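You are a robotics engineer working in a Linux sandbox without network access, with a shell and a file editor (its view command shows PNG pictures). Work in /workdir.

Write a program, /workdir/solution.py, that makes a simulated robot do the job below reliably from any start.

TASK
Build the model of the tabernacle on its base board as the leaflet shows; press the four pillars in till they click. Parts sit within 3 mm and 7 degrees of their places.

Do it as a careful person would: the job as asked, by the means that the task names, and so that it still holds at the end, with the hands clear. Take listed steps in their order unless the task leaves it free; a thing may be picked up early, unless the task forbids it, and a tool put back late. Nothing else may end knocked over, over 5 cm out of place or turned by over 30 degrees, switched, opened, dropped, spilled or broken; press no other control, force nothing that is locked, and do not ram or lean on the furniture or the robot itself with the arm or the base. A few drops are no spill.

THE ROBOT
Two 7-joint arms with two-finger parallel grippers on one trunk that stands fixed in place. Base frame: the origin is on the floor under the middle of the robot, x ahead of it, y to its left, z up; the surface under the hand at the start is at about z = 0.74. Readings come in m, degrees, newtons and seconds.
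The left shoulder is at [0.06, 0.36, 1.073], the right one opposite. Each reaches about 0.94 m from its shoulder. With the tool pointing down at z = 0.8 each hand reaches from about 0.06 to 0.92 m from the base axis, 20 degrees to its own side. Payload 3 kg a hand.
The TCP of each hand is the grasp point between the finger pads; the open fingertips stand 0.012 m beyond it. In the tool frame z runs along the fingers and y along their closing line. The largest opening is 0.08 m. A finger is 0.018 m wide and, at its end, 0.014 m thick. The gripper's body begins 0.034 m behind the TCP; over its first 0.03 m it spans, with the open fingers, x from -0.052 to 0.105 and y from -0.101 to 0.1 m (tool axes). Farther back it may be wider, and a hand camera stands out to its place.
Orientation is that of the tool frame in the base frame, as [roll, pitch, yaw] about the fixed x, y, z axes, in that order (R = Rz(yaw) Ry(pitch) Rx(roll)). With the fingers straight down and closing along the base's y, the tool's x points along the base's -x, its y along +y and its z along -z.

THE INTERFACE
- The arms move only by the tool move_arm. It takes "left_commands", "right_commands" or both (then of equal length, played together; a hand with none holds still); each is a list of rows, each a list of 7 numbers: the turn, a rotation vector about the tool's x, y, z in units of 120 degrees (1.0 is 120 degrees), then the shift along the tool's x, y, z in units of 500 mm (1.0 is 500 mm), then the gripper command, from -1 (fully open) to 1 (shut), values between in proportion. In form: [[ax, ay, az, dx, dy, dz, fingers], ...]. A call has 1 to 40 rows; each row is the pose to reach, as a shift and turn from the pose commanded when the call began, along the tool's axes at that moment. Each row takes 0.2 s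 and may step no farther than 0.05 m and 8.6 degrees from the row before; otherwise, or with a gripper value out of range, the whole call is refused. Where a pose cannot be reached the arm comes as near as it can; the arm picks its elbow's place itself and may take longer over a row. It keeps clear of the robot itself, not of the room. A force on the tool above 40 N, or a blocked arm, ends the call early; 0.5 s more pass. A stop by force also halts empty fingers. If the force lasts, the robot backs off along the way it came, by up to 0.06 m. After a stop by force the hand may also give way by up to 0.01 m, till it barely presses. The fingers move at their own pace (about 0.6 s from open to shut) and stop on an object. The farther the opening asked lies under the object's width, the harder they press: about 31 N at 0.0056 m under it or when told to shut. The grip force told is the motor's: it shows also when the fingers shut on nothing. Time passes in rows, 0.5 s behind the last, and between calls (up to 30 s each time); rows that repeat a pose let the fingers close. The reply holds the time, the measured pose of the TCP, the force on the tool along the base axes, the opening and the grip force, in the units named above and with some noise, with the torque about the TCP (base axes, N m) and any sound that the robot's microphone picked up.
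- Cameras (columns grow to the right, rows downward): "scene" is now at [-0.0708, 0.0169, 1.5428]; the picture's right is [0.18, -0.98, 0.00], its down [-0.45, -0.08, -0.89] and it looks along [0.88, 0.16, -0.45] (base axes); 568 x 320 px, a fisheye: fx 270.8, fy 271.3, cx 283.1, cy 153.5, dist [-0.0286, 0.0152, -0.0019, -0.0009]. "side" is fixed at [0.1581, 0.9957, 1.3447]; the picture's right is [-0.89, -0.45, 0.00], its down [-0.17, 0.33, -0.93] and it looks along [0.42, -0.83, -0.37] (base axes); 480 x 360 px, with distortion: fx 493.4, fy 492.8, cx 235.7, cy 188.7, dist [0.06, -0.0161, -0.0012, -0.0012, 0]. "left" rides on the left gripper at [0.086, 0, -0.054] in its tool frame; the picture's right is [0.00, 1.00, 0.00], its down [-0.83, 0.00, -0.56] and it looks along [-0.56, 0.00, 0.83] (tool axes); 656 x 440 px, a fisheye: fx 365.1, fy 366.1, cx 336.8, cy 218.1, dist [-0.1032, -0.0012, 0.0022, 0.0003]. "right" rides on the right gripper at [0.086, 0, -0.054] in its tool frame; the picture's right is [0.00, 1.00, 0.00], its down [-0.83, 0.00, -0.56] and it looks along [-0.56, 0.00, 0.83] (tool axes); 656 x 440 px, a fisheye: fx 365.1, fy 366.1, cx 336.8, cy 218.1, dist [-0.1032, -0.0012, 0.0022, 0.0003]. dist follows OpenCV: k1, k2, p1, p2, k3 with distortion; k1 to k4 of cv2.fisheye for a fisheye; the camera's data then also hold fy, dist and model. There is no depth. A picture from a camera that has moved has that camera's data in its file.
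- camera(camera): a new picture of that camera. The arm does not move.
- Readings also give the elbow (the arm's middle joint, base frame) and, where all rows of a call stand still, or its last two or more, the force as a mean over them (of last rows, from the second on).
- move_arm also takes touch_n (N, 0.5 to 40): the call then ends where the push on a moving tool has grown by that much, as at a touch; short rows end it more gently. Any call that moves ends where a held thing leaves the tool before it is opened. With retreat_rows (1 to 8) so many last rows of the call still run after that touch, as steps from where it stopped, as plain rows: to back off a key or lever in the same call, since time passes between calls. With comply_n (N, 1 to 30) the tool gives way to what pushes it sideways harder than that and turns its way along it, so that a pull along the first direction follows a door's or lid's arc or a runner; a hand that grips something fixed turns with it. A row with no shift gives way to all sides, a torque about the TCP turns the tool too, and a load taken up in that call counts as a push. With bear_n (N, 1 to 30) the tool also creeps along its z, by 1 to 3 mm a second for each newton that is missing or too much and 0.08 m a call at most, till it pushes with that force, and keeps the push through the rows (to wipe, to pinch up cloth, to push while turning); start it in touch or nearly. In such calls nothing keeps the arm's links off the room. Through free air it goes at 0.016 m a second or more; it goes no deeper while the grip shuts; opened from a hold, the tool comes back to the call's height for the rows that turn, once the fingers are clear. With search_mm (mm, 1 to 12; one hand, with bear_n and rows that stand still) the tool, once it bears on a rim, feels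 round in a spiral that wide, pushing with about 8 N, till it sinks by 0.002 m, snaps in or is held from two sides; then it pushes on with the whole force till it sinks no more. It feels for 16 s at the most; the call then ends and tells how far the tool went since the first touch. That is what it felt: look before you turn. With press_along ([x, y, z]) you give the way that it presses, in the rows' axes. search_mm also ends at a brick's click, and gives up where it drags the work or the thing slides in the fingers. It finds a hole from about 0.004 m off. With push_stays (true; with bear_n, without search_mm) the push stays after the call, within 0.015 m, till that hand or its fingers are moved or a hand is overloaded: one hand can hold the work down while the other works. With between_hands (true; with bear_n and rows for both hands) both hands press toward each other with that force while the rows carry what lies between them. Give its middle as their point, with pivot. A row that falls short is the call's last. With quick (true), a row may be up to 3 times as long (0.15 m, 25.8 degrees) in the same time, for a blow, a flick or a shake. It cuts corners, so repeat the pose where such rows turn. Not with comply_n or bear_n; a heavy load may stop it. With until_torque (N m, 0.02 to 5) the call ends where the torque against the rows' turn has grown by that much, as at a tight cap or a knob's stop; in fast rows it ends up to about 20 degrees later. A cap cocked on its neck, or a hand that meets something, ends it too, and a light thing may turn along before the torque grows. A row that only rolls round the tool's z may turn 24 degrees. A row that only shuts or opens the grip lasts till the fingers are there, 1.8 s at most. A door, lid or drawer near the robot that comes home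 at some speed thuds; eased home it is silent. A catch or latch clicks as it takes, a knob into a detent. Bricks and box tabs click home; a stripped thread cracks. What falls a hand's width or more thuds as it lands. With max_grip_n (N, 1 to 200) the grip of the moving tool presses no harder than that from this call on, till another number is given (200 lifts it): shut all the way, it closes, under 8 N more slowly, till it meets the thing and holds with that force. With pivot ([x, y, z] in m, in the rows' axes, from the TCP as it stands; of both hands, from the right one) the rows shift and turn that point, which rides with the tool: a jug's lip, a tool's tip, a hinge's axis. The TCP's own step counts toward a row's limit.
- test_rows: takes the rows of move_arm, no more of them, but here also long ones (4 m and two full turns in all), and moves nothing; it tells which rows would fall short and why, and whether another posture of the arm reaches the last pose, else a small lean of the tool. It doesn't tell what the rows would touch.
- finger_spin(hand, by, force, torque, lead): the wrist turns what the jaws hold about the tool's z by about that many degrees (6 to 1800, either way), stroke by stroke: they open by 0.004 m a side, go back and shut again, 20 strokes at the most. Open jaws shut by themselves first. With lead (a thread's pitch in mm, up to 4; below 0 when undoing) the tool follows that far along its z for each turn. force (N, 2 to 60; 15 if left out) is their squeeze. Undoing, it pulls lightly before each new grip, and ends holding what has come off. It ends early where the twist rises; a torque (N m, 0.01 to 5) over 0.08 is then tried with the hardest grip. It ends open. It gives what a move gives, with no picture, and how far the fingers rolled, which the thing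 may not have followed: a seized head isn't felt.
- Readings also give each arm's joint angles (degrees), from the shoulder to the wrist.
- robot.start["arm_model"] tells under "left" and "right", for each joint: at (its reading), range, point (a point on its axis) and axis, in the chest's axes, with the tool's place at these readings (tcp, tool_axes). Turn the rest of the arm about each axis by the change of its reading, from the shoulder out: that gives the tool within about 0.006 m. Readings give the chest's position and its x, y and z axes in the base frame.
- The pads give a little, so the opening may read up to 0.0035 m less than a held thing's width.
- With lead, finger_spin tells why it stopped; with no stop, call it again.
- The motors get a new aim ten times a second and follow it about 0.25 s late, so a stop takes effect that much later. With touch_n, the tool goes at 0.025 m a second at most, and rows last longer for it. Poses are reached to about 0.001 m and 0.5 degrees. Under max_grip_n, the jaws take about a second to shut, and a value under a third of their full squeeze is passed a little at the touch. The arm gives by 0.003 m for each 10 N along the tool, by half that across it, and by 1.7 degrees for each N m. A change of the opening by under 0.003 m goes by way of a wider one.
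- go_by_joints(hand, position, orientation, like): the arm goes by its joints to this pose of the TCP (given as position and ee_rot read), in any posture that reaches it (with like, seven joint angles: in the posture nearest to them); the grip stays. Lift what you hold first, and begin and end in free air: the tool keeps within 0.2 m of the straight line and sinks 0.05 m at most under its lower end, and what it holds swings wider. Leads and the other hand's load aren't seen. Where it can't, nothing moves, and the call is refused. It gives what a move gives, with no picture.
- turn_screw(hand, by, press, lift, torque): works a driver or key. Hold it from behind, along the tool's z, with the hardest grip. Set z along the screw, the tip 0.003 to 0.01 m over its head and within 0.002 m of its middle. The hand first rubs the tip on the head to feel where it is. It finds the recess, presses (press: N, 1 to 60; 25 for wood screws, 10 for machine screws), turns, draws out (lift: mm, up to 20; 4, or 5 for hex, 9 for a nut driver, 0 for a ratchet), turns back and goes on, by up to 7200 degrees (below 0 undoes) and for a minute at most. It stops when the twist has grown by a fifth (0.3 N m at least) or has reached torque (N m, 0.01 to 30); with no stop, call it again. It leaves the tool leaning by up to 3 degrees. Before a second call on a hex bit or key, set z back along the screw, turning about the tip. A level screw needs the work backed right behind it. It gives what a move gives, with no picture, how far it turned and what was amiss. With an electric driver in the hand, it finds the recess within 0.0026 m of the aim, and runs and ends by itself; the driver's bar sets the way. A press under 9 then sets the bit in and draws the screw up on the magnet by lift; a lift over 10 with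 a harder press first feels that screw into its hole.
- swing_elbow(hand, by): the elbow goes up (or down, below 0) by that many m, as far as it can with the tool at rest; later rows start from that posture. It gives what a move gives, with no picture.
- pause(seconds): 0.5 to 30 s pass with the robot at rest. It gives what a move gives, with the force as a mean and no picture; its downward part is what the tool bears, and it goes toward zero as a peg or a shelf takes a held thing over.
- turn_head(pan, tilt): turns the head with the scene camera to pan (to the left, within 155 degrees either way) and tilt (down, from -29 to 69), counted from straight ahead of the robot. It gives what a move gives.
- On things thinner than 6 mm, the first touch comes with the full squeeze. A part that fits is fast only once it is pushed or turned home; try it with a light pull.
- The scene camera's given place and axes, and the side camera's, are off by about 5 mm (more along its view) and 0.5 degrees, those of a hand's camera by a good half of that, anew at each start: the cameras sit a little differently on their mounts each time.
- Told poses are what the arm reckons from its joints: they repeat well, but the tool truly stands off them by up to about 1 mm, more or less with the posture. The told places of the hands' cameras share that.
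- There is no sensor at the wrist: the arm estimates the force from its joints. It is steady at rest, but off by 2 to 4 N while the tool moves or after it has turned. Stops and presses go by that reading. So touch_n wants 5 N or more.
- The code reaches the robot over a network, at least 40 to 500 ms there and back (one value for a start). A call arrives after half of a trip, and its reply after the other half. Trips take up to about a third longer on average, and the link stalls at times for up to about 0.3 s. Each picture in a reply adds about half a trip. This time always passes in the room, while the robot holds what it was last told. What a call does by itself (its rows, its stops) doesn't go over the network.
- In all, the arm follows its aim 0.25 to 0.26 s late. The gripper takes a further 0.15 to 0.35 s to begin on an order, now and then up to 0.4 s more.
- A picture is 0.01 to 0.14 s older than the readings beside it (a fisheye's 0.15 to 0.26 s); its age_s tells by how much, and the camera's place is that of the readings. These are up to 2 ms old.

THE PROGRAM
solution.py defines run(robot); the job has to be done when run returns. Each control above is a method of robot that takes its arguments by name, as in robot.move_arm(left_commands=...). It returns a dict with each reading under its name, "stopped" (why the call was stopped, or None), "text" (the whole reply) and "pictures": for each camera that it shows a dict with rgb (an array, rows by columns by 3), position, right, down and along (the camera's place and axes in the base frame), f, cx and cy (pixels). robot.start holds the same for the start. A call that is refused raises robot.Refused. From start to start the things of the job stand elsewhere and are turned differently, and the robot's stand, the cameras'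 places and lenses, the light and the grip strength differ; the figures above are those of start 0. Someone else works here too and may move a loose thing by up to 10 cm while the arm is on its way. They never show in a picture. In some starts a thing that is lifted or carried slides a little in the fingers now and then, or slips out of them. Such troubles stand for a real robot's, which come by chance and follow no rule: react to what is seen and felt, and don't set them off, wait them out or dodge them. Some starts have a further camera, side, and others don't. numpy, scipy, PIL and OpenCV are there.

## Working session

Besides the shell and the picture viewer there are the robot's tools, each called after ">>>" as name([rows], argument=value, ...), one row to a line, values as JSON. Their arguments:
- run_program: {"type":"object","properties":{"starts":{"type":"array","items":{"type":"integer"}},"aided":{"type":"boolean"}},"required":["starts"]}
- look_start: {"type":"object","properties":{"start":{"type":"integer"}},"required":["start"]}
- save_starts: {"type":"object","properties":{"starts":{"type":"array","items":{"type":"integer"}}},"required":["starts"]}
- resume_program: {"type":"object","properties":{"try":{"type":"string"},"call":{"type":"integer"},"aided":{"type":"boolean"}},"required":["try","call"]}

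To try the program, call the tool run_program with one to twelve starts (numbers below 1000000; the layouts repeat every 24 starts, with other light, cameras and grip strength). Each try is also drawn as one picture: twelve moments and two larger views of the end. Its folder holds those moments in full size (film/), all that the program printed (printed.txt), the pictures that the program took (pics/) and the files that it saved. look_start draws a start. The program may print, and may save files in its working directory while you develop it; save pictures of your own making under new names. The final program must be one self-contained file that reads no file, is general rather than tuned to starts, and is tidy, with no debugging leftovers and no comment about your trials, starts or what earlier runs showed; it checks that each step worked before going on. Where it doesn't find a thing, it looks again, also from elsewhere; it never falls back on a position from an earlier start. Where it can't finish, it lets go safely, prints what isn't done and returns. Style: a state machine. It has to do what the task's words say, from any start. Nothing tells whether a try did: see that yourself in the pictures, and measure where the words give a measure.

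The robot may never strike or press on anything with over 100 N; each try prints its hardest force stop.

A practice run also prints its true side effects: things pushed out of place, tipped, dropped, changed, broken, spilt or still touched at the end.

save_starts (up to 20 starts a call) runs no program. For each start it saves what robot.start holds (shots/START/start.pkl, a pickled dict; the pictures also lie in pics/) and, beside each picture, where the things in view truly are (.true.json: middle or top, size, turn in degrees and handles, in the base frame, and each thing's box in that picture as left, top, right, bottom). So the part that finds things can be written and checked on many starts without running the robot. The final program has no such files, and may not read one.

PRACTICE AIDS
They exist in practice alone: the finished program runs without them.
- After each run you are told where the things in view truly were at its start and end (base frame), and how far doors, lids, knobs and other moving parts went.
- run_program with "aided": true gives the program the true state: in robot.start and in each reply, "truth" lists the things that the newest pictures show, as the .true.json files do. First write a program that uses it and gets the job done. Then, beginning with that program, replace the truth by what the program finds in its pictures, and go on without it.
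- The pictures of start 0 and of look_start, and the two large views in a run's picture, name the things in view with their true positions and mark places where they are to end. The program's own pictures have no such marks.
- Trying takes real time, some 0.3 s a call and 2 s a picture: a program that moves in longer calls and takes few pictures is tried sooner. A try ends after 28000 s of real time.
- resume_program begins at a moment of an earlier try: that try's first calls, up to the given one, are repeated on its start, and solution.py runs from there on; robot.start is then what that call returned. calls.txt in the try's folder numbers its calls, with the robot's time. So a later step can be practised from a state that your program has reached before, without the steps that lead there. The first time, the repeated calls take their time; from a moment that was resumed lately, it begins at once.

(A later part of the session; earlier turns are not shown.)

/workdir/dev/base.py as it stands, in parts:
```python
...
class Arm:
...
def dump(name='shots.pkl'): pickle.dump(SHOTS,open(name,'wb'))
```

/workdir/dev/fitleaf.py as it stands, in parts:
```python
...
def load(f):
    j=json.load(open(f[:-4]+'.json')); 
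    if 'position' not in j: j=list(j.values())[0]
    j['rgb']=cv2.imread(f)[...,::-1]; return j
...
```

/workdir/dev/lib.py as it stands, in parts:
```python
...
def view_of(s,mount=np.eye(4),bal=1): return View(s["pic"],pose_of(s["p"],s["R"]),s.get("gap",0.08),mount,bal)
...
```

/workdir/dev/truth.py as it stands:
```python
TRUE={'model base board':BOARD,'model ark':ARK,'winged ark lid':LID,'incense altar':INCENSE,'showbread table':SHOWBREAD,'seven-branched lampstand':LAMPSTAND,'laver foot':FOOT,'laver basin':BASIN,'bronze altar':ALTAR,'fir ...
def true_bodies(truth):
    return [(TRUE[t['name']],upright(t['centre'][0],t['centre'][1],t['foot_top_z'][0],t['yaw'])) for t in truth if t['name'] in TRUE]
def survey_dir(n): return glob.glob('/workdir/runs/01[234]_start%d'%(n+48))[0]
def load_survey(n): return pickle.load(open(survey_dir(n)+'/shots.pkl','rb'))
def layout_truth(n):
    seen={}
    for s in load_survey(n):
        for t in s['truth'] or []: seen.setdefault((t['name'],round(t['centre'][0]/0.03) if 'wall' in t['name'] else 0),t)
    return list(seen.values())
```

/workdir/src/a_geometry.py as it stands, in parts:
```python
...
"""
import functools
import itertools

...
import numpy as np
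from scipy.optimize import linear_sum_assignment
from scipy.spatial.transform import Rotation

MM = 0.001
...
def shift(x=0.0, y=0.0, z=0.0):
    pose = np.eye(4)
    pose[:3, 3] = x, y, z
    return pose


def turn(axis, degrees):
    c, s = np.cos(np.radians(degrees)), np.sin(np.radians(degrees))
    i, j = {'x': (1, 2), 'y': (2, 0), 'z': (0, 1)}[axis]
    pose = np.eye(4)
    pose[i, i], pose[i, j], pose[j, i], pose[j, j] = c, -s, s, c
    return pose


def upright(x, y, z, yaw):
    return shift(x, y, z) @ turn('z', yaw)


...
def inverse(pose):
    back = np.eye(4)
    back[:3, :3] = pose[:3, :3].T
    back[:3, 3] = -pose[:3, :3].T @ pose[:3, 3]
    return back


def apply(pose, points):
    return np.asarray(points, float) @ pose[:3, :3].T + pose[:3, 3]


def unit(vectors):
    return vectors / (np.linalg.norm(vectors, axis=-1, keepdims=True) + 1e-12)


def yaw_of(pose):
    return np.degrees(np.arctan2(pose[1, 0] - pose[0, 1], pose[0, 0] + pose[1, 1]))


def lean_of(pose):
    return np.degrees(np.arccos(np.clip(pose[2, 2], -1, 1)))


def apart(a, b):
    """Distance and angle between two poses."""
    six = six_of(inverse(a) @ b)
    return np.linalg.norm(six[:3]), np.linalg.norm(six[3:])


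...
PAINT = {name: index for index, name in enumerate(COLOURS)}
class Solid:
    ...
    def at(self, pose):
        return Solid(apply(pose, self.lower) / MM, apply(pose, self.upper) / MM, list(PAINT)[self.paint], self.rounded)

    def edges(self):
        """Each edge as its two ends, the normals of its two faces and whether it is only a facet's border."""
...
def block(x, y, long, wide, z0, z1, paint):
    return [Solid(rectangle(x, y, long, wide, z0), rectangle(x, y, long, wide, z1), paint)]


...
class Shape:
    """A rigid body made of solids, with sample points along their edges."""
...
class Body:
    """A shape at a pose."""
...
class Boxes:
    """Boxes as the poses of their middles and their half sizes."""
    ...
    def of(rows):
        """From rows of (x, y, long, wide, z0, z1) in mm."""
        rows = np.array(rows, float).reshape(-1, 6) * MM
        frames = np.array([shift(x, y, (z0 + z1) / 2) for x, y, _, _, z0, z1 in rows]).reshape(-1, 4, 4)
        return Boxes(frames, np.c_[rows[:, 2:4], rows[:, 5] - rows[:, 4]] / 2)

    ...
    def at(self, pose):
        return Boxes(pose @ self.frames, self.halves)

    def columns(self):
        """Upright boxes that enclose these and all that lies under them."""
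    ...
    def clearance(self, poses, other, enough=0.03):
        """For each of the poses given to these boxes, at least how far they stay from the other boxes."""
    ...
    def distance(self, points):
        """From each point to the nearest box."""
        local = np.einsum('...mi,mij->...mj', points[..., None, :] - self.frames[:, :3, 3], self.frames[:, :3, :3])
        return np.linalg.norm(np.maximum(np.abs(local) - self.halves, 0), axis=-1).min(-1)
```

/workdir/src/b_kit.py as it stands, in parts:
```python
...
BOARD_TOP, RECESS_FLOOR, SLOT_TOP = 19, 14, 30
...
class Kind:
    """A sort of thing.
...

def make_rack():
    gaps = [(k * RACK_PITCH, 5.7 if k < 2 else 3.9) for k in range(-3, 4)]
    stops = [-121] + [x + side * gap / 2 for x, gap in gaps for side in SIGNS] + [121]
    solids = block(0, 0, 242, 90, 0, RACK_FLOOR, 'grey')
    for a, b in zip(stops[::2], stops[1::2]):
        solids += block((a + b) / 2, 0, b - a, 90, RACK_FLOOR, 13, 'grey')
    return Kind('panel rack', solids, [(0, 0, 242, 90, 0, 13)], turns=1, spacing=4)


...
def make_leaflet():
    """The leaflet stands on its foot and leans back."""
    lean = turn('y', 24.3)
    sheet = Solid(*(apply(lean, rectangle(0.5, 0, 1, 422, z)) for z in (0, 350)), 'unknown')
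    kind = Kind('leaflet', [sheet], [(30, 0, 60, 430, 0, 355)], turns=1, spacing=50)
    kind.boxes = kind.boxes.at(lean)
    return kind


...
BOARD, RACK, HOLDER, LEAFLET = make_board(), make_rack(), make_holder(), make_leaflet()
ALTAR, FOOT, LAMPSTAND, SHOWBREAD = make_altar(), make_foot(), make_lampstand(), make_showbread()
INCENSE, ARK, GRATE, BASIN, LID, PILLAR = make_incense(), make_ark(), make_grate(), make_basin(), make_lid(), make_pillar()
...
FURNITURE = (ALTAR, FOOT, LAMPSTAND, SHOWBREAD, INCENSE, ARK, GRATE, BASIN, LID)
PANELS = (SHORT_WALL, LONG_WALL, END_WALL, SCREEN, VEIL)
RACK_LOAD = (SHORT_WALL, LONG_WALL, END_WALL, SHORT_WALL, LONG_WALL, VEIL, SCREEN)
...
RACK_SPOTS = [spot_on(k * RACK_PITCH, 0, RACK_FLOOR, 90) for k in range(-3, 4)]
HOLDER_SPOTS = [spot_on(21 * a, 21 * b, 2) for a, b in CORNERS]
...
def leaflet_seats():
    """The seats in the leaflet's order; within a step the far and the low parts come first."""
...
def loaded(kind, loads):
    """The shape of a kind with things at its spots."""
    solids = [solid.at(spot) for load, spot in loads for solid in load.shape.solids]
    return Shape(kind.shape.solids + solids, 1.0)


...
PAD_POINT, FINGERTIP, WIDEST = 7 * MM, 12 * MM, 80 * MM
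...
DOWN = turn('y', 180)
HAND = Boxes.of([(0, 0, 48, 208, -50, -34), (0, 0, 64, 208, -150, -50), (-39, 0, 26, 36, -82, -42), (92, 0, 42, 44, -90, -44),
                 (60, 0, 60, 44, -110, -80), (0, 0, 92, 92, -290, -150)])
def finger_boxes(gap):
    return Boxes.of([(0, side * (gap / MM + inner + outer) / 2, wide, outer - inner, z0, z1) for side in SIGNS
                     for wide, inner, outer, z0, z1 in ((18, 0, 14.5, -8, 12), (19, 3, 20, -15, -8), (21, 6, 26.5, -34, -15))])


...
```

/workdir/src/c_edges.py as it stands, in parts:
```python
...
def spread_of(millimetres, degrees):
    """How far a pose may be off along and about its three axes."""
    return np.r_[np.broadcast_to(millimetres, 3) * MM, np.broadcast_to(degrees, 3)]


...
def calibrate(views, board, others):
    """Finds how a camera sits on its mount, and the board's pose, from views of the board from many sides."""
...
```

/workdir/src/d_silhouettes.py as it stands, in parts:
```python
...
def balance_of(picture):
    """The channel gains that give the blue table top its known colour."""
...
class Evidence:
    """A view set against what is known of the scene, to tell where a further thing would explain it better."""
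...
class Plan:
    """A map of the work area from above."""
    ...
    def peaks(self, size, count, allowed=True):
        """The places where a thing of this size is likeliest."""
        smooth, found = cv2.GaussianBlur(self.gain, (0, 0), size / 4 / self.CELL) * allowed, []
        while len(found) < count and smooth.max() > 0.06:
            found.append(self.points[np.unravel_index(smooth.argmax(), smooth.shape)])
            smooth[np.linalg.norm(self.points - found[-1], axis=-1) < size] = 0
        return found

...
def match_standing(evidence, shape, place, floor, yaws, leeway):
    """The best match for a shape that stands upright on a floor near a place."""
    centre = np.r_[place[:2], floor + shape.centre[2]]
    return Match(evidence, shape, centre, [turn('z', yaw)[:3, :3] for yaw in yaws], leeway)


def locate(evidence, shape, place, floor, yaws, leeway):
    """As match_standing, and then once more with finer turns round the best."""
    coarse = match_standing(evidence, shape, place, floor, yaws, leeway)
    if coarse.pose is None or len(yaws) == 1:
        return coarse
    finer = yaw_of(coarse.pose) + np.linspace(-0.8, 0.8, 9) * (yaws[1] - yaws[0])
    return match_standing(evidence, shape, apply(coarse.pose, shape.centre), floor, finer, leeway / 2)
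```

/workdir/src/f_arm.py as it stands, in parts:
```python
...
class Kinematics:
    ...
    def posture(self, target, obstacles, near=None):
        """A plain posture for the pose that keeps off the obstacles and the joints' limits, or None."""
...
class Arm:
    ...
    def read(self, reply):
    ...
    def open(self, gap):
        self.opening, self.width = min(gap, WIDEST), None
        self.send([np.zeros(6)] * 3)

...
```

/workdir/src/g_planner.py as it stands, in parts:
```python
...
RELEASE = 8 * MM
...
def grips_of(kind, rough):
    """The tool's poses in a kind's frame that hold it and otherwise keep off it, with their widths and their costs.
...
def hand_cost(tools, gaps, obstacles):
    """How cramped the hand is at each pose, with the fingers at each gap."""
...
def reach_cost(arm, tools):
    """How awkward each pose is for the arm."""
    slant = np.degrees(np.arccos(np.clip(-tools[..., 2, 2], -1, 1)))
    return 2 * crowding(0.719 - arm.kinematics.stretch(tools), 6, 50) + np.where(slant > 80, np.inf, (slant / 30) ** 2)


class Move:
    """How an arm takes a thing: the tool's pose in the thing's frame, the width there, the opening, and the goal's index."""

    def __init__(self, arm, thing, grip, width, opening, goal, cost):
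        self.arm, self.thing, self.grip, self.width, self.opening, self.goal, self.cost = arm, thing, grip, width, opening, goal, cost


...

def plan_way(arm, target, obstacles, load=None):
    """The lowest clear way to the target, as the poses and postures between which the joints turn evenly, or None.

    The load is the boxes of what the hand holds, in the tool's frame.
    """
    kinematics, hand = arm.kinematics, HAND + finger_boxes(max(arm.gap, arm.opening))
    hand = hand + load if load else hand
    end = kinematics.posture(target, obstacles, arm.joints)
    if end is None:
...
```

View /workdir/v/m.png

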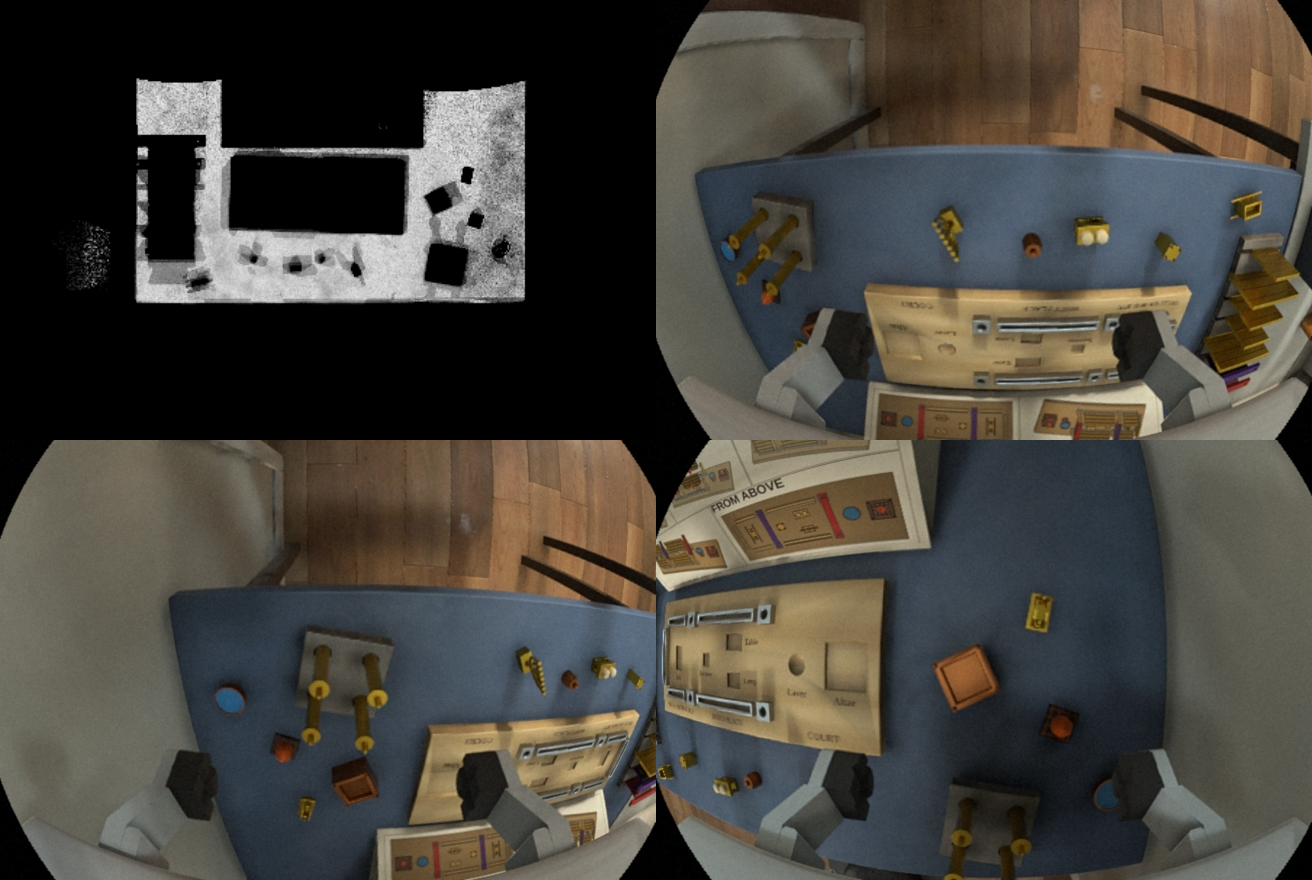

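```bash
cd /workdir; export OMP_NUM_THREADS=1 OPENBLAS_NUM_THREADS=1
python3 - <<'E'
import re
def sub(path,a,b,cnt=1):
    s=open(path).read(); assert a in s,(path,a); open(path,'w').write(s.replace(a,b,cnt))
sub('src/a_geometry.py','import functools\n','import contextlib\nimport enum\nimport functools\n')
sub('src/a_geometry.py','from scipy.optimize import linear_sum_assignment\n','')
sub('src/b_kit.py',"""    kind = Kind('leaflet', [sheet], [(30, 0, 60, 430, 0, 355)], turns=1, spacing=50)
    kind.boxes = kind.boxes.at(lean)
""","""    kind = Kind('leaflet', [sheet], [(110, 0, 110, 424, 0, 115)], turns=1, spacing=50)
    kind.boxes += Boxes.of([(30, 0, 60, 424, 0, 355)]).at(lean)
""")
sub('src/b_kit.py',"""[(0, 0, 242, 90, 0, 13)], turns=1, spacing=4)""","""[(0, 0, 242, 90, 0, 13)], [((-134, 0, 11), 90, 36)], turns=1, spacing=4)""")
sub('src/b_kit.py',"""def make_rack():
""","""def make_rack():
    \"\"\"The rack is too wide to hold; its grip puts the open fingers before its front end, to push it.\"\"\"
""")
sub('src/b_kit.py',"""HAND = Boxes.of([(0, 0, 48, 208, -50, -34), (0, 0, 64, 208, -150, -50),""","""HAND = Boxes.of([(0, 0, 48, 202, -50, -34), (0, 0, 64, 206, -150, -50),""")
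E
cat > src/e_scene.py <<'E'


# ---------------------------------------------------------------- what is known of the scene

TABLE_TOP = 0.74
ON_TABLE = spread_of((4, 4, 0.7), (0.2, 0.2, 8))
IN_HOST = spread_of((2, 2, 0.5), (3, 3, 2))
LOADS = {BOARD: [], RACK: list(zip(RACK_LOAD, RACK_SPOTS)), HOLDER: [(PILLAR, spot) for spot in HOLDER_SPOTS]}
LANDMARKS = {BOARD: (['wood'], BOARD_TOP), RACK: (['grey', 'gold', 'red', 'purple'], 30), HOLDER: (['grey', 'gold'], 19)}


class Thing:
    """A thing on the table. Its host is what it stands in, and its seat is set once it is known to sit in the model."""

    def __init__(self, kind, pose, host=None):
        self.kind, self.pose, self.host, self.seat = kind, pose, host, None
        self.home, self.detours = pose, 0

    @property
    def body(self):
        return Body(self.kind.shape, self.pose)

    @property
    def boxes(self):
        return self.kind.boxes.at(self.pose)

    @property
    def root(self):
        return self.host.root if self.host else self

    def rides_on(self, other):
        return self is other or (self.host is not None and self.host.rides_on(other))


class Scene:
    """The table, the fixed things round it and the things on it. A thing that is lost or in a hand has no pose."""

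    def __init__(self):
        self.top, self.low, self.high, self.things = TABLE_TOP, None, None, []
        self.table, self.room = None, Boxes.of([])
        self.unknown = Boxes.of([(800, 0, 600, 1600, 0, TABLE_TOP / MM + 100)])

    def all(self, kind):
        return [thing for thing in self.things if thing.kind is kind]

    def one(self, kind):
        return next(iter(self.all(kind)), None)

    def present(self, without=()):
        return [thing for thing in self.things if thing.pose is not None and thing not in without]

    def riders(self, thing):
        return [other for other in self.present() if other.rides_on(thing)]

    def bodies(self, without=()):
        return [thing.body for thing in self.present(without)] + [self.table]

    def obstacles(self, without=()):
        placed = (thing.boxes if thing.kind is LEAFLET else thing.boxes.columns() for thing in self.present(without))
        return sum(placed, self.room + self.unknown)

    def move(self, thing, pose):
        """Gives a thing a new pose, and all that rides on it with it."""
        change = pose @ inverse(thing.pose)
        for other in self.riders(thing):
            other.pose = change @ other.pose

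    @contextlib.contextmanager
    def supposing(self, thing, pose):
        before = thing.pose
        self.move(thing, pose)
        try:
            yield
        finally:
            self.move(thing, before)

    def inside(self, points, margin=0.0):
        return np.all((points[..., :2] > self.low + margin) & (points[..., :2] < self.high - margin), -1)

    def evidence(self, views, without=()):
        bodies = self.bodies(without)
        return [Evidence(view, bodies) for view in views]

    def fit(self, views, thing, spread, reach=8, more=()):
        return Fit(views, thing.body, self.bodies([thing]) + list(more), spread, reach)

    def confirm(self, views, thing, reach=12, more=()):
        """Refines the pose of a thing, and first that of what it stands in; says whether it is seen about there."""
        if thing.host and not self.confirm(views, thing.host, reach, more) and thing.host.host is None:
            return False
        start = thing.pose
        if thing.kind in FURNITURE and not thing.host and lean_of(start) < 5 and reach > 6:
            yaws = yaw_of(start) + (np.zeros(1) if thing.kind.round else np.arange(-24, 25, 6))
            match = locate(self.evidence(views, [thing]), thing.kind.shape, start[:3, 3], self.top, yaws, 0.012)
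            if match.share < 0.1:
                return False
            start, reach = match.pose, 6
        fit = Fit(views, Body(thing.kind.shape, start), self.bodies([thing]) + list(more),
                  IN_HOST if thing.host else ON_TABLE, reach)
        if fit.quality > 0.3:
            self.move(thing, fit.pose)
        return fit.quality > 0.3

    def find_table(self, views):
        """Finds the table top. The room's wall stands at its right edge, and unknown things on the table to its left."""
        evidence = [Evidence(view, []) for view in views]
        plan = Plan(evidence, self.top, [PAINT['table']])
        patches = plan.patches(cv2.medianBlur(plan.gain, 5) > 0.22)
        if not patches:
            return False
        self.low, self.high = np.concatenate(patches).min(0), np.concatenate(patches).max(0)
        (front, right), (_, left), top = self.low / MM, self.high / MM, self.top / MM
        slab = (front + 260, (left + right) / 2, 520, left - right, top - 30, top)
        self.table = Body(Shape(block(*slab, 'table'), 1.0), np.eye(4))
        self.room = Boxes.of([slab, (front + 200, left + 400, 600, 800, top - 30, top),
                              (600, right - 106, 1600, 200, 0, 2500), (front - 500, right - 70, 740, 200, 0, 2500),
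                              (front + 625, 0, 200, 2000, 0, 2500)])
        plan = Plan(evidence, self.top, [PAINT['paper']])
        beside = (Plan.POINTS[..., 1] > self.high[1] + 0.02) & (Plan.POINTS[..., 0] > self.low[0] - 0.02)
        for patch in plan.patches(beside & (plan.count > 0) & (plan.gain < 0.15)):
            low, high = patch.min(0) / MM, patch.max(0) / MM
            self.room += Boxes.of([(*(low + high) / 2, *(high - low), top, top + 100)])
        return bool(np.all(self.high - self.low > 0.3))

    def find_stand(self, views, kind):
        """Finds the board, the rack or the holder, with all that it carries, by its paints, its silhouette and its edges."""
        stand = self.one(kind)
        riders = self.riders(stand) if stand else []
        loads = [(thing.kind, inverse(stand.pose) @ thing.pose) for thing in riders if thing is not stand] if stand else LOADS[kind]
        shape, evidence, (paints, height) = loaded(kind, loads), self.evidence(views, riders), LANDMARKS[kind]
        plan = Plan(evidence, self.top + height * MM, [PAINT[paint] for paint in paints])
        matches = [locate(evidence, shape, place, self.top, np.arange(0, 360 / (1 if stand else kind.turns), 8), 0.4 * shape.radius)
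                   for place in plan.peaks(1.2 * shape.radius, 3, self.inside(Plan.POINTS))]
        best = max(matches, key=lambda match: match.gain, default=None)
        if best is None or best.share < 0.15:
            return False
        if not stand:
            stand = Thing(kind, best.pose)
            self.things += [stand] + [Thing(load, best.pose @ spot, stand) for load, spot in loads]
        fits = []
        for yaw in (0, 180) if kind is BOARD else (0,):
            self.move(stand, best.pose @ turn('z', yaw))
            fits.append(self.fit(views, stand, ON_TABLE, 10))
        self.move(stand, max(fits, key=lambda fit: fit.quality).pose)
        return True

    def find_leaflet(self, views):
        """Finds the leaflet's foot: the long line behind the board where the table ends and white paper begins."""
        board = self.one(BOARD)
        evidence = [Evidence(view, [board.body]) for view in views]
        blue, white = (Plan(evidence, self.top, [PAINT[paint]]).gain > 0.2 for paint in ('table', 'paper'))
        line = Plan.POINTS[np.roll(blue, 1, 0) & np.roll(white, -1, 0) & self.inside(Plan.POINTS, 0.03)]
        line = line[(line[:, 0] > board.pose[0, 3]) & (np.abs(line[:, 1] - board.pose[1, 3]) < 0.3)]
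        if len(line) < 60:
            return False
        line = line[np.abs(line[:, 0] - np.median(line[:, 0])) < 0.012]
        slope, offset = np.polyfit(line[:, 1], line[:, 0], 1)
        middle = np.percentile(line[:, 1], (1, 99)).mean()
        self.things = [thing for thing in self.things if thing.kind is not LEAFLET]
        self.things.append(Thing(LEAFLET, upright(offset + slope * middle, middle, self.top, -np.degrees(slope))))
        return True

    def find_furniture(self, views):
        """Gives each small part that is missing the likeliest of the unexplained patches on the table."""
        missing = [thing for thing in self.things if thing.kind in FURNITURE and thing.pose is None]
        evidence = self.evidence(views)
        paints = {solid.paint for thing in missing for solid in thing.kind.shape.solids} - {PAINT['coal'], PAINT['bread']}
        places = Plan(evidence, self.top + 0.012, paints).peaks(0.03, len(missing) + 4, self.inside(Plan.POINTS, -0.005))
        matches = [(thing, match_standing(evidence, thing.kind.shape, place, self.top, thing.kind.yaws(15), 0.016))
                   for thing in missing for place in places]
        for thing, match in sorted(matches, key=lambda pair: -pair[1].gain):
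            if match.share < 0.12 or thing.pose is not None:
                continue
            if all(np.linalg.norm(match.pose[:2, 3] - other.pose[:2, 3]) > 0.022 for other in self.present()):
                thing.pose = locate(evidence, thing.kind.shape, match.pose[:3, 3], self.top, thing.kind.yaws(15), 0.008).pose
E
python3 - <<'E'
s=open('/workdir/src/g_planner.py').read()
a=s.index('class Move:'); b=s.index('def plan_way')
new='''class Goal:
    """Where a thing is to go: a spot on a host or else on the table, and the seat that it fills there, if any."""

    def __init__(self, spot, host=None, seat=None):
        self.spot, self.host, self.seat = spot, host, seat

    @property
    def pose(self):
        return self.host.pose @ self.spot if self.host else self.spot


class Move:
    """How an arm brings a thing to a goal: the tool's pose in the thing's frame, the width there and the opening before.

    If the move slides, the thing stays in its stand and serves as a handle to slide that stand over the table.
    """

    def __init__(self, arm, thing, goal, grip, width, opening, cost):
        self.arm, self.thing, self.goal, self.grip, self.width, self.opening = arm, thing, goal, grip, width, opening
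        self.cost, self.slides = cost, False


def cheapest(moves):
    return min(filter(None, moves), key=lambda move: move.cost, default=None)


def plan_move(arms, thing, goals, obstacles, later_obstacles=None, rough=False):
    """The best way for one of the arms to bring the thing from where it is to one of the goals, or None."""
    later_obstacles = later_obstacles or obstacles
    grips, widths, extras = grips_of(thing.kind, rough)
    picks, places = thing.pose @ grips, np.array([goal.pose for goal in goals])[:, None] @ grips
    costs = np.array([reach_cost(arm, picks) + reach_cost(arm, places) for arm in arms]) + extras
    some = np.isfinite(costs).any((0, 1))
    if not some.any():
        return None
    openings = np.minimum(widths + np.array([[22], [14], [8]]) * MM, WIDEST)
    entries = np.full(openings.shape, np.inf)
    entries[:, some] = [hand_cost(picks[some], gaps[some], obstacles) + extra for gaps, extra in zip(openings, (0, 0.3, 1))]
    costs += entries.min(0)
    some = np.isfinite(costs).any(0)
    if not some.any():
        return None
    costs[:, some] += hand_cost(places[some], np.broadcast_to(widths + RELEASE, some.shape)[some], later_obstacles)
    costs += 0.15 * (3 - np.einsum('nij,gnij->gn', picks[:, :3, :3], places[..., :3, :3])) / 4
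    known = {}

    def reachable(arm, tool, boxes):
        key = (arm, tool.round(4).tobytes())
        if key not in known:
            known[key] = arm.kinematics.posture(tool, boxes) is not None
        return known[key]

    for index in np.argsort(costs, axis=None):
        side, goal, grip = np.unravel_index(index, costs.shape)
        if np.isinf(costs.flat[index]) or len(known) > 60:
            return None
        if reachable(arms[side], places[goal, grip], later_obstacles) and reachable(arms[side], picks[grip], obstacles):
            return Move(arms[side], thing, goals[goal], grips[grip], widths[grip], openings[entries[:, grip].argmin(), grip],
                        costs.flat[index])
    return None


class Planner:
    """Chooses the next move toward filling a seat: the part's own, or one that first brings it near or makes room."""

    EASY, EXTRA, HOPELESS = 4.5, 2.5, 40.0

    def __init__(self, scene, arms):
        self.scene, self.arms = scene, arms

    def plan(self, thing, goals, rough=False):
        return plan_move(self.arms, thing, goals, self.scene.obstacles(self.scene.riders(thing)), rough=rough)

    def next_move(self, seat):
        cost, move = self.difficulty(seat)
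        if cost > self.EASY + self.EXTRA:
            for thing, pose, first in self.rearrangements(seat):
                if first.cost < cost:
                    with self.scene.supposing(thing, pose):
                        after = self.difficulty(seat)[0] + first.cost
                    cost, move = (after, first) if after < cost else (cost, move)
        return move

    def difficulty(self, seat):
        """What it costs to fill the seat as things stand, and the first move for it; without one, how far from possible it is."""
        host = self.scene.one(seat.host)
        goals = [Goal(seat.spot @ turn('z', yaw), host, seat) for yaw in np.arange(0, 360, 360 / seat.kind.turns)]
        parts = [thing for thing in self.scene.present() if thing.kind is seat.kind and not thing.seat]
        move = cheapest(self.plan(thing, goals) for thing in parts)
        if not move or move.cost > self.EASY:
            move = cheapest([move] + [self.detour(thing, goals) for thing in parts if thing.kind in FURNITURE])
        if move:
            return move.cost, move
        taken = cheapest(self.plan(thing, [Goal(thing.pose)], True) for thing in parts)
        with self.scene.supposing(parts[0], goals[0].pose):
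            put = self.plan(parts[0], goals[:1])
        return self.HOPELESS + sum(end.cost if end else self.HOPELESS for end in (taken, put)), None

    def free_spots(self, thing, lane=None):
        """A few roomy places on the table's front where the thing can stand for a while."""
        scene = self.scene
        others = sum((other.boxes for other in scene.present([thing])), lane or Boxes.of([]))
        grid = np.mgrid[scene.low[0] + 0.04:scene.low[0] + 0.3:0.015, scene.low[1] + 0.12:scene.high[1] - 0.04:0.015].reshape(2, -1).T
        low, high = (others.distance(np.c_[grid, np.full(len(grid), scene.top + z)]) for z in (0.008, 0.08))
        score = 3 * low.clip(0, 0.06) + high.clip(0, 0.12) - 0.25 * np.linalg.norm(grid - (scene.low[0] + 0.06, 0), axis=1)
        score[low < thing.kind.shape.radius + 0.008] = -np.inf
        spots = []
        while len(spots) < 3 and np.isfinite(score.max()):
            spots.append(grid[score.argmax()])
            score[np.linalg.norm(grid - spots[-1], axis=1) < 0.07] = -np.inf
        return spots

    def set_aside(self, thing, spot):
        yaws = yaw_of(self.scene.one(BOARD).pose) + np.arange(0, 360, max(45, 180 / thing.kind.turns))
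        return self.plan(thing, [Goal(upright(*spot, self.scene.top, yaw)) for yaw in yaws], True)

    def detour(self, thing, goals):
        """A move that sets the thing down where it can be gripped anew, at the cost of both moves."""
        moves = []
        for spot in self.free_spots(thing):
            first = self.set_aside(thing, spot)
            if first:
                with self.scene.supposing(thing, first.goal.pose):
                    second = self.plan(thing, goals)
                if second:
                    first.cost += second.cost + self.EXTRA * (1 + thing.detours)
                    moves.append(first)
        return cheapest(moves)

    def rearrangements(self, seat):
        """Changes that may make room, each as a thing, its new pose and the first move toward that."""
        scene = self.scene
        parts = [thing.pose[:2, 3] for thing in scene.present() if thing.kind is seat.kind and not thing.seat]
        for thing in scene.present():
            if thing.kind in FURNITURE and not thing.host and 0 < min(np.linalg.norm(thing.pose[:2, 3] - parts, axis=1)) < 0.13:
                move = self.clear_away(thing)
                if move:
                    yield thing, move.goal.pose, move
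        for stand in (scene.one(BOARD), scene.one(RACK), scene.one(HOLDER)):
            for pose in self.berths(stand):
                move = self.slide(stand, pose)
                if move:
                    yield stand, pose, move

    def clear_away(self, thing, lane=None):
        move = cheapest(self.set_aside(thing, spot) for spot in self.free_spots(thing, lane))
        if move:
            move.cost = 0.3 * move.cost + self.EXTRA * (1 + thing.detours)
        return move

    def berths(self, stand):
        """Poses to which a stand may slide. The board and the holder stay near their homes; the rack is pushed back later."""
        place = stand.pose[:3, 3]
        if stand.kind is RACK:
            most = (place[0] - self.scene.low[0] - 0.04) / stand.pose[0, 0]
            aims = [stand.pose @ shift(-way) for way in np.arange(most, 0.02, -0.04)]
        elif stand.kind is BOARD:
            aims = [shift(*stand.home[:2, 3] + (-0.042, 0) - place[:2]) @ stand.pose]
        else:
            ways = [apply(turn('z', yaw), unit((thing.pose[:3, 3] - place) * (1, 1, 0)))
                    for thing in self.scene.riders(stand) if thing is not stand for yaw in (-15, 15)]
            aims = [shift(*0.042 * way) @ stand.pose for way in ways]
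            aims = [aim for aim in aims if apart(aim, stand.home)[0] < 0.044]
        fixed = [thing for thing in self.scene.present(self.scene.riders(stand)) if thing.host or thing.kind not in FURNITURE]
        poses = []
        for aim in aims:
            lane = self.lane(stand, aim)
            room = [boxes.clearance(np.eye(4), sum((thing.boxes for thing in fixed), Boxes.of([])))[0] for boxes in lane]
            clear = np.cumprod((np.array(room) > min(0.004, room[0] - 0.5 * MM))).sum() - 1
            pose = shift(*(aim[:3, 3] - place) * clear / (len(lane) - 1)) @ stand.pose
            if self.scene.inside(pose[:3, 3], 0.035) and all(apart(pose, other)[0] > 0.012 for other in poses + [stand.pose]):
                poses.append(pose)
        return poses

    def lane(self, stand, pose):
        """The boxes of a stand and its load at each step of a straight slide to the pose."""
        boxes, way = sum((thing.boxes for thing in self.scene.riders(stand)), Boxes.of([])), pose[:3, 3] - stand.pose[:3, 3]
        return [boxes.at(shift(*part * way)) for part in np.linspace(0, 1, 15)]

    def slide(self, stand, pose):
        """The first move for sliding a stand to the pose: the slide itself, or taking a small part out of its lane."""
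        scene, way = self.scene, pose[:3, 3] - stand.pose[:3, 3]
        lane = sum(self.lane(stand, pose)[1:], Boxes.of([]))
        loose = [thing for thing in scene.present() if thing.kind in FURNITURE and not thing.host]
        clearing = [self.clear_away(thing, lane) for thing in loose if thing.boxes.clearance(np.eye(4), lane)[0] < 0.004]
        if not all(clearing):
            return None
        gone, moves = [move.thing for move in clearing], []
        for handle in self.handles(stand, way):
            with scene.supposing(stand, pose):
                goal, later = Goal(handle.pose), scene.obstacles([handle] + gone)
            move = plan_move(self.arms, handle, [goal], scene.obstacles([handle] + gone), later)
            if move:
                tools = [shift(*part * way) @ handle.pose @ move.grip for part in np.linspace(0, 1, 12)]
                hand = HAND + finger_boxes(move.opening)
                if hand.clearance(tools, scene.obstacles(scene.riders(stand) + gone)).min() > 2 * MM:
                    move.slides, move.cost = True, 0.3 * move.cost + self.EXTRA + 3 * np.linalg.norm(way)
                    moves.append(move)
        if not moves:
            return None
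        first = clearing[0] if clearing else cheapest(moves)
        first.cost = cheapest(moves).cost + sum(move.cost for move in clearing)
        return first

    def handles(self, stand, way):
        """By what a stand can be slid this way without turning much."""
        loads = [thing for thing in self.scene.riders(stand) if thing is not stand]
        if stand.kind is HOLDER:
            return [thing for thing in loads if unit((thing.pose - stand.pose)[:2, 3]) @ unit(way[:2]) > 0.9]
        if stand.kind is RACK and way[0] < 0:
            return sorted(loads, key=lambda thing: thing.pose[0, 3])[:2]
        return [stand]


'''
open('/workdir/src/g_planner.py','w').write(s[:a]+new+s[b:])
E
cat > dev/t3.py <<'E'
import sys; sys.path.insert(0,'dev')
from lib import *
def err(kind,P,Q):
    d=(yaw_of(P)-yaw_of(Q)+180/kind.turns)%(360/kind.turns)-180/kind.turns
    return np.linalg.norm(P[:2,3]-Q[:2,3])*1e3,0 if kind.round else d
def survey(n,verbose=True):
    S=load_survey(n); t=[time.time()]
    bal={k:np.median([b for b in (balance_of(s['pic']) for s in S if s['side']==k) if b is not None],0) for k in ('left','right')}
    A=[view_of(s,bal=bal[s['side']]) for s in S]; V=[v for v,s in zip(A,S) if s['tag']=='survey']
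    sc=Scene(); sc.find_table(V); sc.find_stand(V,BOARD); b=sc.one(BOARD); sc.find_leaflet(V); t.append(time.time())
    out='%2d'%n
    Z=[]
    for k in ('right','left'):
        mine=[v for v,s in zip(A,S) if s['side']==k]; near=[v for v in mine if np.linalg.norm(v.eye-b.pose[:3,3])<0.4]
        M,B,q=calibrate(near,b.body,[sc.table]); Z.append(B); b.pose=B
        for v in mine: v.pose=v.told@M
        out+=' %s q%.2f z%.1f'%(k[0],q,B[2,3]*1e3)
    b.pose=Z[0]; sc.find_table(V); sc.find_leaflet(V); t.append(time.time()); lf=sc.one(LEAFLET)
    out+=' low %s w %.3f leaf %s %.1f'%(sc.low,sc.high[1]-sc.low[1],lf.pose[:2,3]-sc.low,yaw_of(lf.pose))
    sc.find_stand(V,RACK); sc.find_stand(V,HOLDER); sc.things+=[Thing(k,None) for k in FURNITURE]; sc.find_furniture(V); t.append(time.time())
    for k,P in true_bodies(S[0]['truth']):
        c=[x for x in sc.all(k) if x.pose is not None]
        if not c: out+=' MISSING '+k.name; continue
        th=min(c,key=lambda x:err(k,x.pose,P)[0]); e=err(k,th.pose,P)
        if e[0]<2.9 and abs(e[1])<7: continue
        out+=' %s %s%.1f/%.0f'%(k.name[:4] if k not in(FOOT,BASIN,LID) else k.name[-4:],'!!' if e[0]>3 or abs(e[1])>8 else '',e[0],e[1])
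    if verbose: print(out,flush=True)
    return sc,V
if __name__=='__main__':
    for n in eval(sys.argv[1]):
        sc,V=survey(n)
        pickle.dump(dict(low=sc.low,high=sc.high,room=(sc.room.frames,sc.room.halves),things=[(t.kind.name,t.pose,t.host.kind.name if t.host else None) for t in sc.things]),open('dev/scene%d.pkl'%n,'wb'))
E
cat > dev/dry.py <<'E'
import sys; sys.path.insert(0,'dev')
from lib import *
KINDS={k.name:k for k in (BOARD,RACK,HOLDER,LEAFLET,PILLAR)+FURNITURE+PANELS}
class FakeRobot:
    def __init__(s,n): s.start=pickle.load(open('shots/%d/start.pkl'%n,'rb'))
def load_scene(n):
    d=pickle.load(open('dev/scene%d.pkl'%n,'rb')); sc=Scene(); sc.low,sc.high=d['low'],d['high']; sc.room=Boxes(*d['room']); sc.unknown=Boxes.of([])
    for k,p,h in d['things']: sc.things.append(Thing(KINDS[k],p,sc.one(KINDS[h]) if h else None))
    r=FakeRobot(n); return sc,[Arm(r,'right'),Arm(r,'left')]
def slant(T): return np.degrees(np.arccos(-T[2,2].clip(-1,1)))
def short(k): return {FOOT:'foot',BASIN:'basin',LID:'lid',ALTAR:'altar',GRATE:'grate',BOARD:'BOARD',RACK:'RACK',HOLDER:'HOLDER'}.get(k,k.name[:4].strip())
def enact(sc,m):
    t=m.thing
    if m.slides:
        d=(m.goal.pose-t.pose)[:3,3]; sc.move(t.root,shift(*d)@t.root.pose); return '[%s %.0f,%.0f]'%(short(t.root.kind),d[0]*1e3,d[1]*1e3)
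    s='%s%.0f/%.0f'%(m.arm.side[0],slant(t.pose@m.grip),m.cost)
    t.pose,t.host,t.seat=m.goal.pose,m.goal.host,m.goal.seat
    if not t.seat: t.detours+=1; return '(%s %s)'%(short(t.kind),s)
    return s
if __name__=='__main__':
  for n in eval(sys.argv[1]):
    sc,arms=load_scene(n); out='%2d'%n; t0=time.time(); P=Planner(sc,arms)
    for seat in leaflet_seats():
        for k in range(7):
            m=P.next_move(seat)
            if m is None or k==6:
                t=[t for t in sc.all(seat.kind) if t.seat is None][0]; out+=' NO:'+short(seat.kind)
                host=sc.one(seat.host); t.pose,t.host,t.seat=host.pose@seat.spot,host,seat; break
            out+=' '+enact(sc,m)
            if m.thing.seat is seat: break
    r=sc.one(RACK)
    if apart(r.pose,r.home)[0]>0.03:
        m=P.slide(r,r.home); out+=' '+(enact(sc,m) if m else 'NO:restore')
    print(out,'%.0fs'%(time.time()-t0),flush=True)
E
(python3 dev/t3.py "range(0,12)" > v/a.txt 2>&1 &  python3 dev/t3.py "range(12,24)" > v/b.txt 2>&1; wait); cat v/a.txt v/b.txt
```

```text
 0 r q0.84 z740.4 l q0.84 z740.4 low [ 0.527 -0.539] w 0.804 leaf [0.329 0.367] -0.1
 1 r q0.87 z740.3 l q0.82 z739.9 low [ 0.527 -0.587] w 0.804 leaf [0.331 0.398] 0.2
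 2 r q0.86 z740.3 l q0.79 z740.6 low [ 0.575 -0.641] w 0.807 leaf [0.33 0.43] -1.6
 3 r q0.83 z740.4 l q0.81 z740.7 low [ 0.575 -0.539] w 0.804 leaf [0.32  0.421] 0.0
 4 r q0.83 z740.5 l q0.82 z740.7 low [ 0.527 -0.59 ] w 0.804 leaf [0.331 0.399] 0.2
 5 r q0.87 z740.9 l q0.79 z740.5 low [ 0.53  -0.638] w 0.801 leaf [0.332 0.387] -0.7 fire !!3.2/5
 6 r q0.83 z740.9 l q0.83 z740.5 low [ 0.527 -0.542] w 0.807 leaf [0.325 0.409] 0.5
 7 r q0.85 z739.8 l q0.79 z740.5 low [ 0.527 -0.638] w 0.804 leaf [0.321 0.381] 0.2 ince 1.0/-8
 8 r q0.87 z739.9 l q0.83 z739.7 low [ 0.527 -0.59 ] w 0.807 leaf [0.331 0.401] 0.4 end  3.0/-0 shor 3.0/-0 long !!3.0/-0
 9 r q0.84 z740.9 l q0.83 z740.8 low [ 0.527 -0.59 ] w 0.804 leaf [0.324 0.383] -1.2
10 r q0.88 z740.4 l q0.84 z741.2 low [ 0.527 -0.587] w 0.804 leaf [0.336 0.37 ] -0.9 end  !!3.4/-0 shor !!3.6/-0 shor !!3.1/-0 long !!3.3/-0 long !!3.7/-0 purp !!3.5/-0
11 r q0.87 z740.6 l q0.84 z741.0 low [ 0.527 -0.539] w 0.804 leaf [0.334 0.409] -0.3 lamp 1.4/-7
12 r q0.86 z740.3 l q0.84 z740.0 low [ 0.527 -0.539] w 0.804 leaf [0.328 0.384] -0.6 ince 1.4/8
13 r q0.88 z740.4 l q0.83 z740.6 low [ 0.527 -0.59 ] w 0.807 leaf [0.331 0.401] -0.1
14 r q0.88 z738.8 l q0.81 z740.4 low [ 0.527 -0.59 ] w 0.807 leaf [0.336 0.381] -0.3
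15 r q0.86 z740.4 l q0.83 z740.5 low [ 0.527 -0.59 ] w 0.804 leaf [0.331 0.401] -0.3
16 r q0.87 z740.5 l q0.81 z740.4 low [ 0.527 -0.59 ] w 0.807 leaf [0.325 0.424] -0.0 ince 0.0/-7
17 r q0.88 z740.3 l q0.83 z740.8 low [ 0.527 -0.59 ] w 0.807 leaf [0.335 0.408] -1.1 ince !!1.4/9 show !!3.6/-2
18 r q0.86 z740.6 l q0.84 z740.5 low [ 0.527 -0.59 ] w 0.807 leaf [0.332 0.401] 0.1 ince 0.0/7
19 r q0.86 z740.5 l q0.83 z740.9 low [ 0.527 -0.587] w 0.801 leaf [0.331 0.397] 0.3
20 r q0.87 z740.0 l q0.83 z739.4 low [ 0.527 -0.59 ] w 0.807 leaf [0.33  0.402] -0.3 show !!3.2/0
21 r q0.84 z740.2 l q0.83 z740.3 low [ 0.527 -0.59 ] w 0.807 leaf [0.33  0.398] 0.1
22 r q0.88 z740.3 l q0.81 z740.5 low [ 0.527 -0.587] w 0.801 leaf [0.333 0.398] -0.1 ince 0.0/8
23 r q0.85 z740.2 l q0.79 z740.5 low [ 0.575 -0.59 ] w 0.804 leaf [0.334 0.4  ] -0.1
```

```bash
cd /workdir; export OMP_NUM_THREADS=1 OPENBLAS_NUM_THREADS=1
(timeout 570 python3 dev/dry.py "range(0,12)" > v/a.txt 2>&1 &  timeout 570 python3 dev/dry.py "range(12,24)" > v/b.txt 2>&1; wait); cat v/a.txt v/b.txt
```

```text
/workdir/src/f_arm.py:70: RuntimeWarning: invalid value encountered in sqrt
  return np.hypot(ahead, np.sqrt(np.sum(sight ** 2, -1) - ahead ** 2) - 0.088)
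 0 r0/0 (ark l0/6) NO:foot NO:show r0/0 r10/1 r0/0 r0/4 r0/0 (lid r15/6) r10/1 NO:pill NO:pill NO:pill NO:pill NO:shor NO:long NO:end NO:shor NO:long NO:red NO:purp 51s
 1 r0/0 r0/1 r0/0 r0/0 r10/2 r0/0 r0/1 r10/1 (lid r0/5) r5/0 r10/1 r0/0 r0/0 r0/0 r10/4 r10/3 l5/1 l0/1 l15/5 NO:red NO:purp 4s
 2 r0/0 r0/2 r5/1 r5/0 r10/1 r10/0 r10/3 r10/1 r10/1 r15/1 r10/0 r0/0 r0/0 NO:shor r10/4 r10/3 l20/2 [RACK -12304,-780] NO:long NO:red NO:purp NO:restore 3s
 3 r0/0 r0/1 r10/1 r15/1 l25/3 r0/0 r0/3 (basin r15/6) r0/0 r20/2 r25/2 r10/0 r5/0 r0/0 NO:shor NO:long NO:end NO:shor NO:long NO:red NO:purp 6s
 4 r0/0 r0/3 r5/1 r0/0 r10/2 (lamp r0/5) r0/0 r0/1 r15/2 r5/1 r10/1 r0/0 r0/0 r0/0 r10/3 r0/2 l5/1 l0/1 l15/4 [RACK -143,8] r10/2 r5/0 [RACK 143,-8] 4s
 5 r0/0 NO:foot r0/0 r5/0 r0/0 r20/1 [HOLDER -338,-41] NO:grate NO:basin NO:lid NO:pill NO:pill NO:pill NO:pill NO:shor NO:long NO:end NO:shor NO:long NO:red NO:purp NO:restore 64s
numpy/linalg/_linalg.py:2828: RuntimeWarning: overflow encountered in multiply
  s = (x.conj() * x).real
/workdir/src/f_arm.py:69: RuntimeWarning: overflow encountered in multiply
  ahead = np.sum(sight * along, -1)
/workdir/src/f_arm.py:70: RuntimeWarning: overflow encountered in square
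  return np.hypot(ahead, np.sqrt(np.sum(sight ** 2, -1) - ahead ** 2) - 0.088)
/workdir/src/f_arm.py:70: RuntimeWarning: invalid value encountered in subtract
  return np.hypot(ahead, np.sqrt(np.sum(sight ** 2, -1) - ahead ** 2) - 0.088)
/workdir/src/a_geometry.py:270: RuntimeWarning: overflow encountered in matmul
  spaces = np.abs(axes @ offset) - np.abs(axes) @ halves[i, :, None] - np.abs(axes @ turned) @ other.halves[j, :, None]
/workdir/src/a_geometry.py:270: RuntimeWarning: invalid value encountered in subtract
  spaces = np.abs(axes @ offset) - np.abs(axes) @ halves[i, :, None] - np.abs(axes @ turned) @ other.halves[j, :, None]
/workdir/src/a_geometry.py:272: RuntimeWarning: invalid value encountered in minimum
  np.minimum.at(least, i // len(self.halves), spaces.max((1, 2)))
/workdir/src/e_scene.py:66: RuntimeWarning: overflow encountered in matmul
  other.pose = change @ other.pose
/workdir/src/a_geometry.py:245: RuntimeWarning: invalid value encountered in matmul
  return Boxes(pose @ self.frames, self.halves)
/workdir/src/a_geometry.py:52: RuntimeWarning: invalid value encountered in matmul
  back[:3, 3] = -pose[:3, :3].T @ pose[:3, 3]
/workdir/src/e_scene.py:64: RuntimeWarning: invalid value encountered in matmul
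  change = pose @ inverse(thing.pose)
/workdir/src/e_scene.py:66: RuntimeWarning: invalid value encountered in matmul
  other.pose = change @ other.pose
/workdir/src/g_planner.py:83: RuntimeWarning: invalid value encountered in matmul
  picks, places = thing.pose @ grips, np.array([goal.pose for goal in goals])[:, None] @ grips
Traceback (most recent call last):
  File "/workdir/dev/dry.py", line 25, in <module>
    m=P.next_move(seat)
  File "/workdir/src/g_planner.py", line 129, in next_move
    for thing, pose, first in self.rearrangements(seat):
                              ~~~~~~~~~~~~~~~~~~~^^^^^^
  File "/workdir/src/g_planner.py", line 192, in rearrangements
    for pose in self.berths(stand):
                ~~~~~~~~~~~^^^^^^^
  File "/workdir/src/g_planner.py", line 208, in berths
    aims = [stand.pose @ shift(-way) for way in np.arange(most, 0.02, -0.04)]
                                                ~~~~~~~~~^^^^^^^^^^^^^^^^^^^
ValueError: arange: cannot compute length
12 r0/0 r5/2 r0/0 r0/0 r0/3 r10/0 r10/2 r0/0 r0/1 r10/1 r0/0 r0/0 r0/0 l15/2 r5/2 l0/1 l0/1 l5/2 [RACK -186,-20] r10/2 r0/0 [RACK 186,20] 3s
/workdir/src/f_arm.py:70: RuntimeWarning: invalid value encountered in sqrt
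  return np.hypot(ahead, np.sqrt(np.sum(sight ** 2, -1) - ahead ** 2) - 0.088)
numpy/linalg/_linalg.py:2828: RuntimeWarning: overflow encountered in multiply
  s = (x.conj() * x).real
/workdir/src/f_arm.py:69: RuntimeWarning: overflow encountered in multiply
  ahead = np.sum(sight * along, -1)
/workdir/src/f_arm.py:70: RuntimeWarning: overflow encountered in square
  return np.hypot(ahead, np.sqrt(np.sum(sight ** 2, -1) - ahead ** 2) - 0.088)
/workdir/src/f_arm.py:70: RuntimeWarning: invalid value encountered in subtract
  return np.hypot(ahead, np.sqrt(np.sum(sight ** 2, -1) - ahead ** 2) - 0.088)
/workdir/src/e_scene.py:64: RuntimeWarning: overflow encountered in matmul
  change = pose @ inverse(thing.pose)
/workdir/src/e_scene.py:66: RuntimeWarning: invalid value encountered in matmul
  other.pose = change @ other.pose
Traceback (most recent call last):
  File "/workdir/dev/dry.py", line 25, in <module>
    m=P.next_move(seat)
  File "/workdir/src/g_planner.py", line 129, in next_move
    for thing, pose, first in self.rearrangements(seat):
                              ~~~~~~~~~~~~~~~~~~~^^^^^^
  File "/workdir/src/g_planner.py", line 192, in rearrangements
    for pose in self.berths(stand):
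                ~~~~~~~~~~~^^^^^^^
  File "/workdir/src/g_planner.py", line 208, in berths
    aims = [stand.pose @ shift(-way) for way in np.arange(most, 0.02, -0.04)]
                                                ~~~~~~~~~^^^^^^^^^^^^^^^^^^^
ValueError: arange: cannot compute length
```

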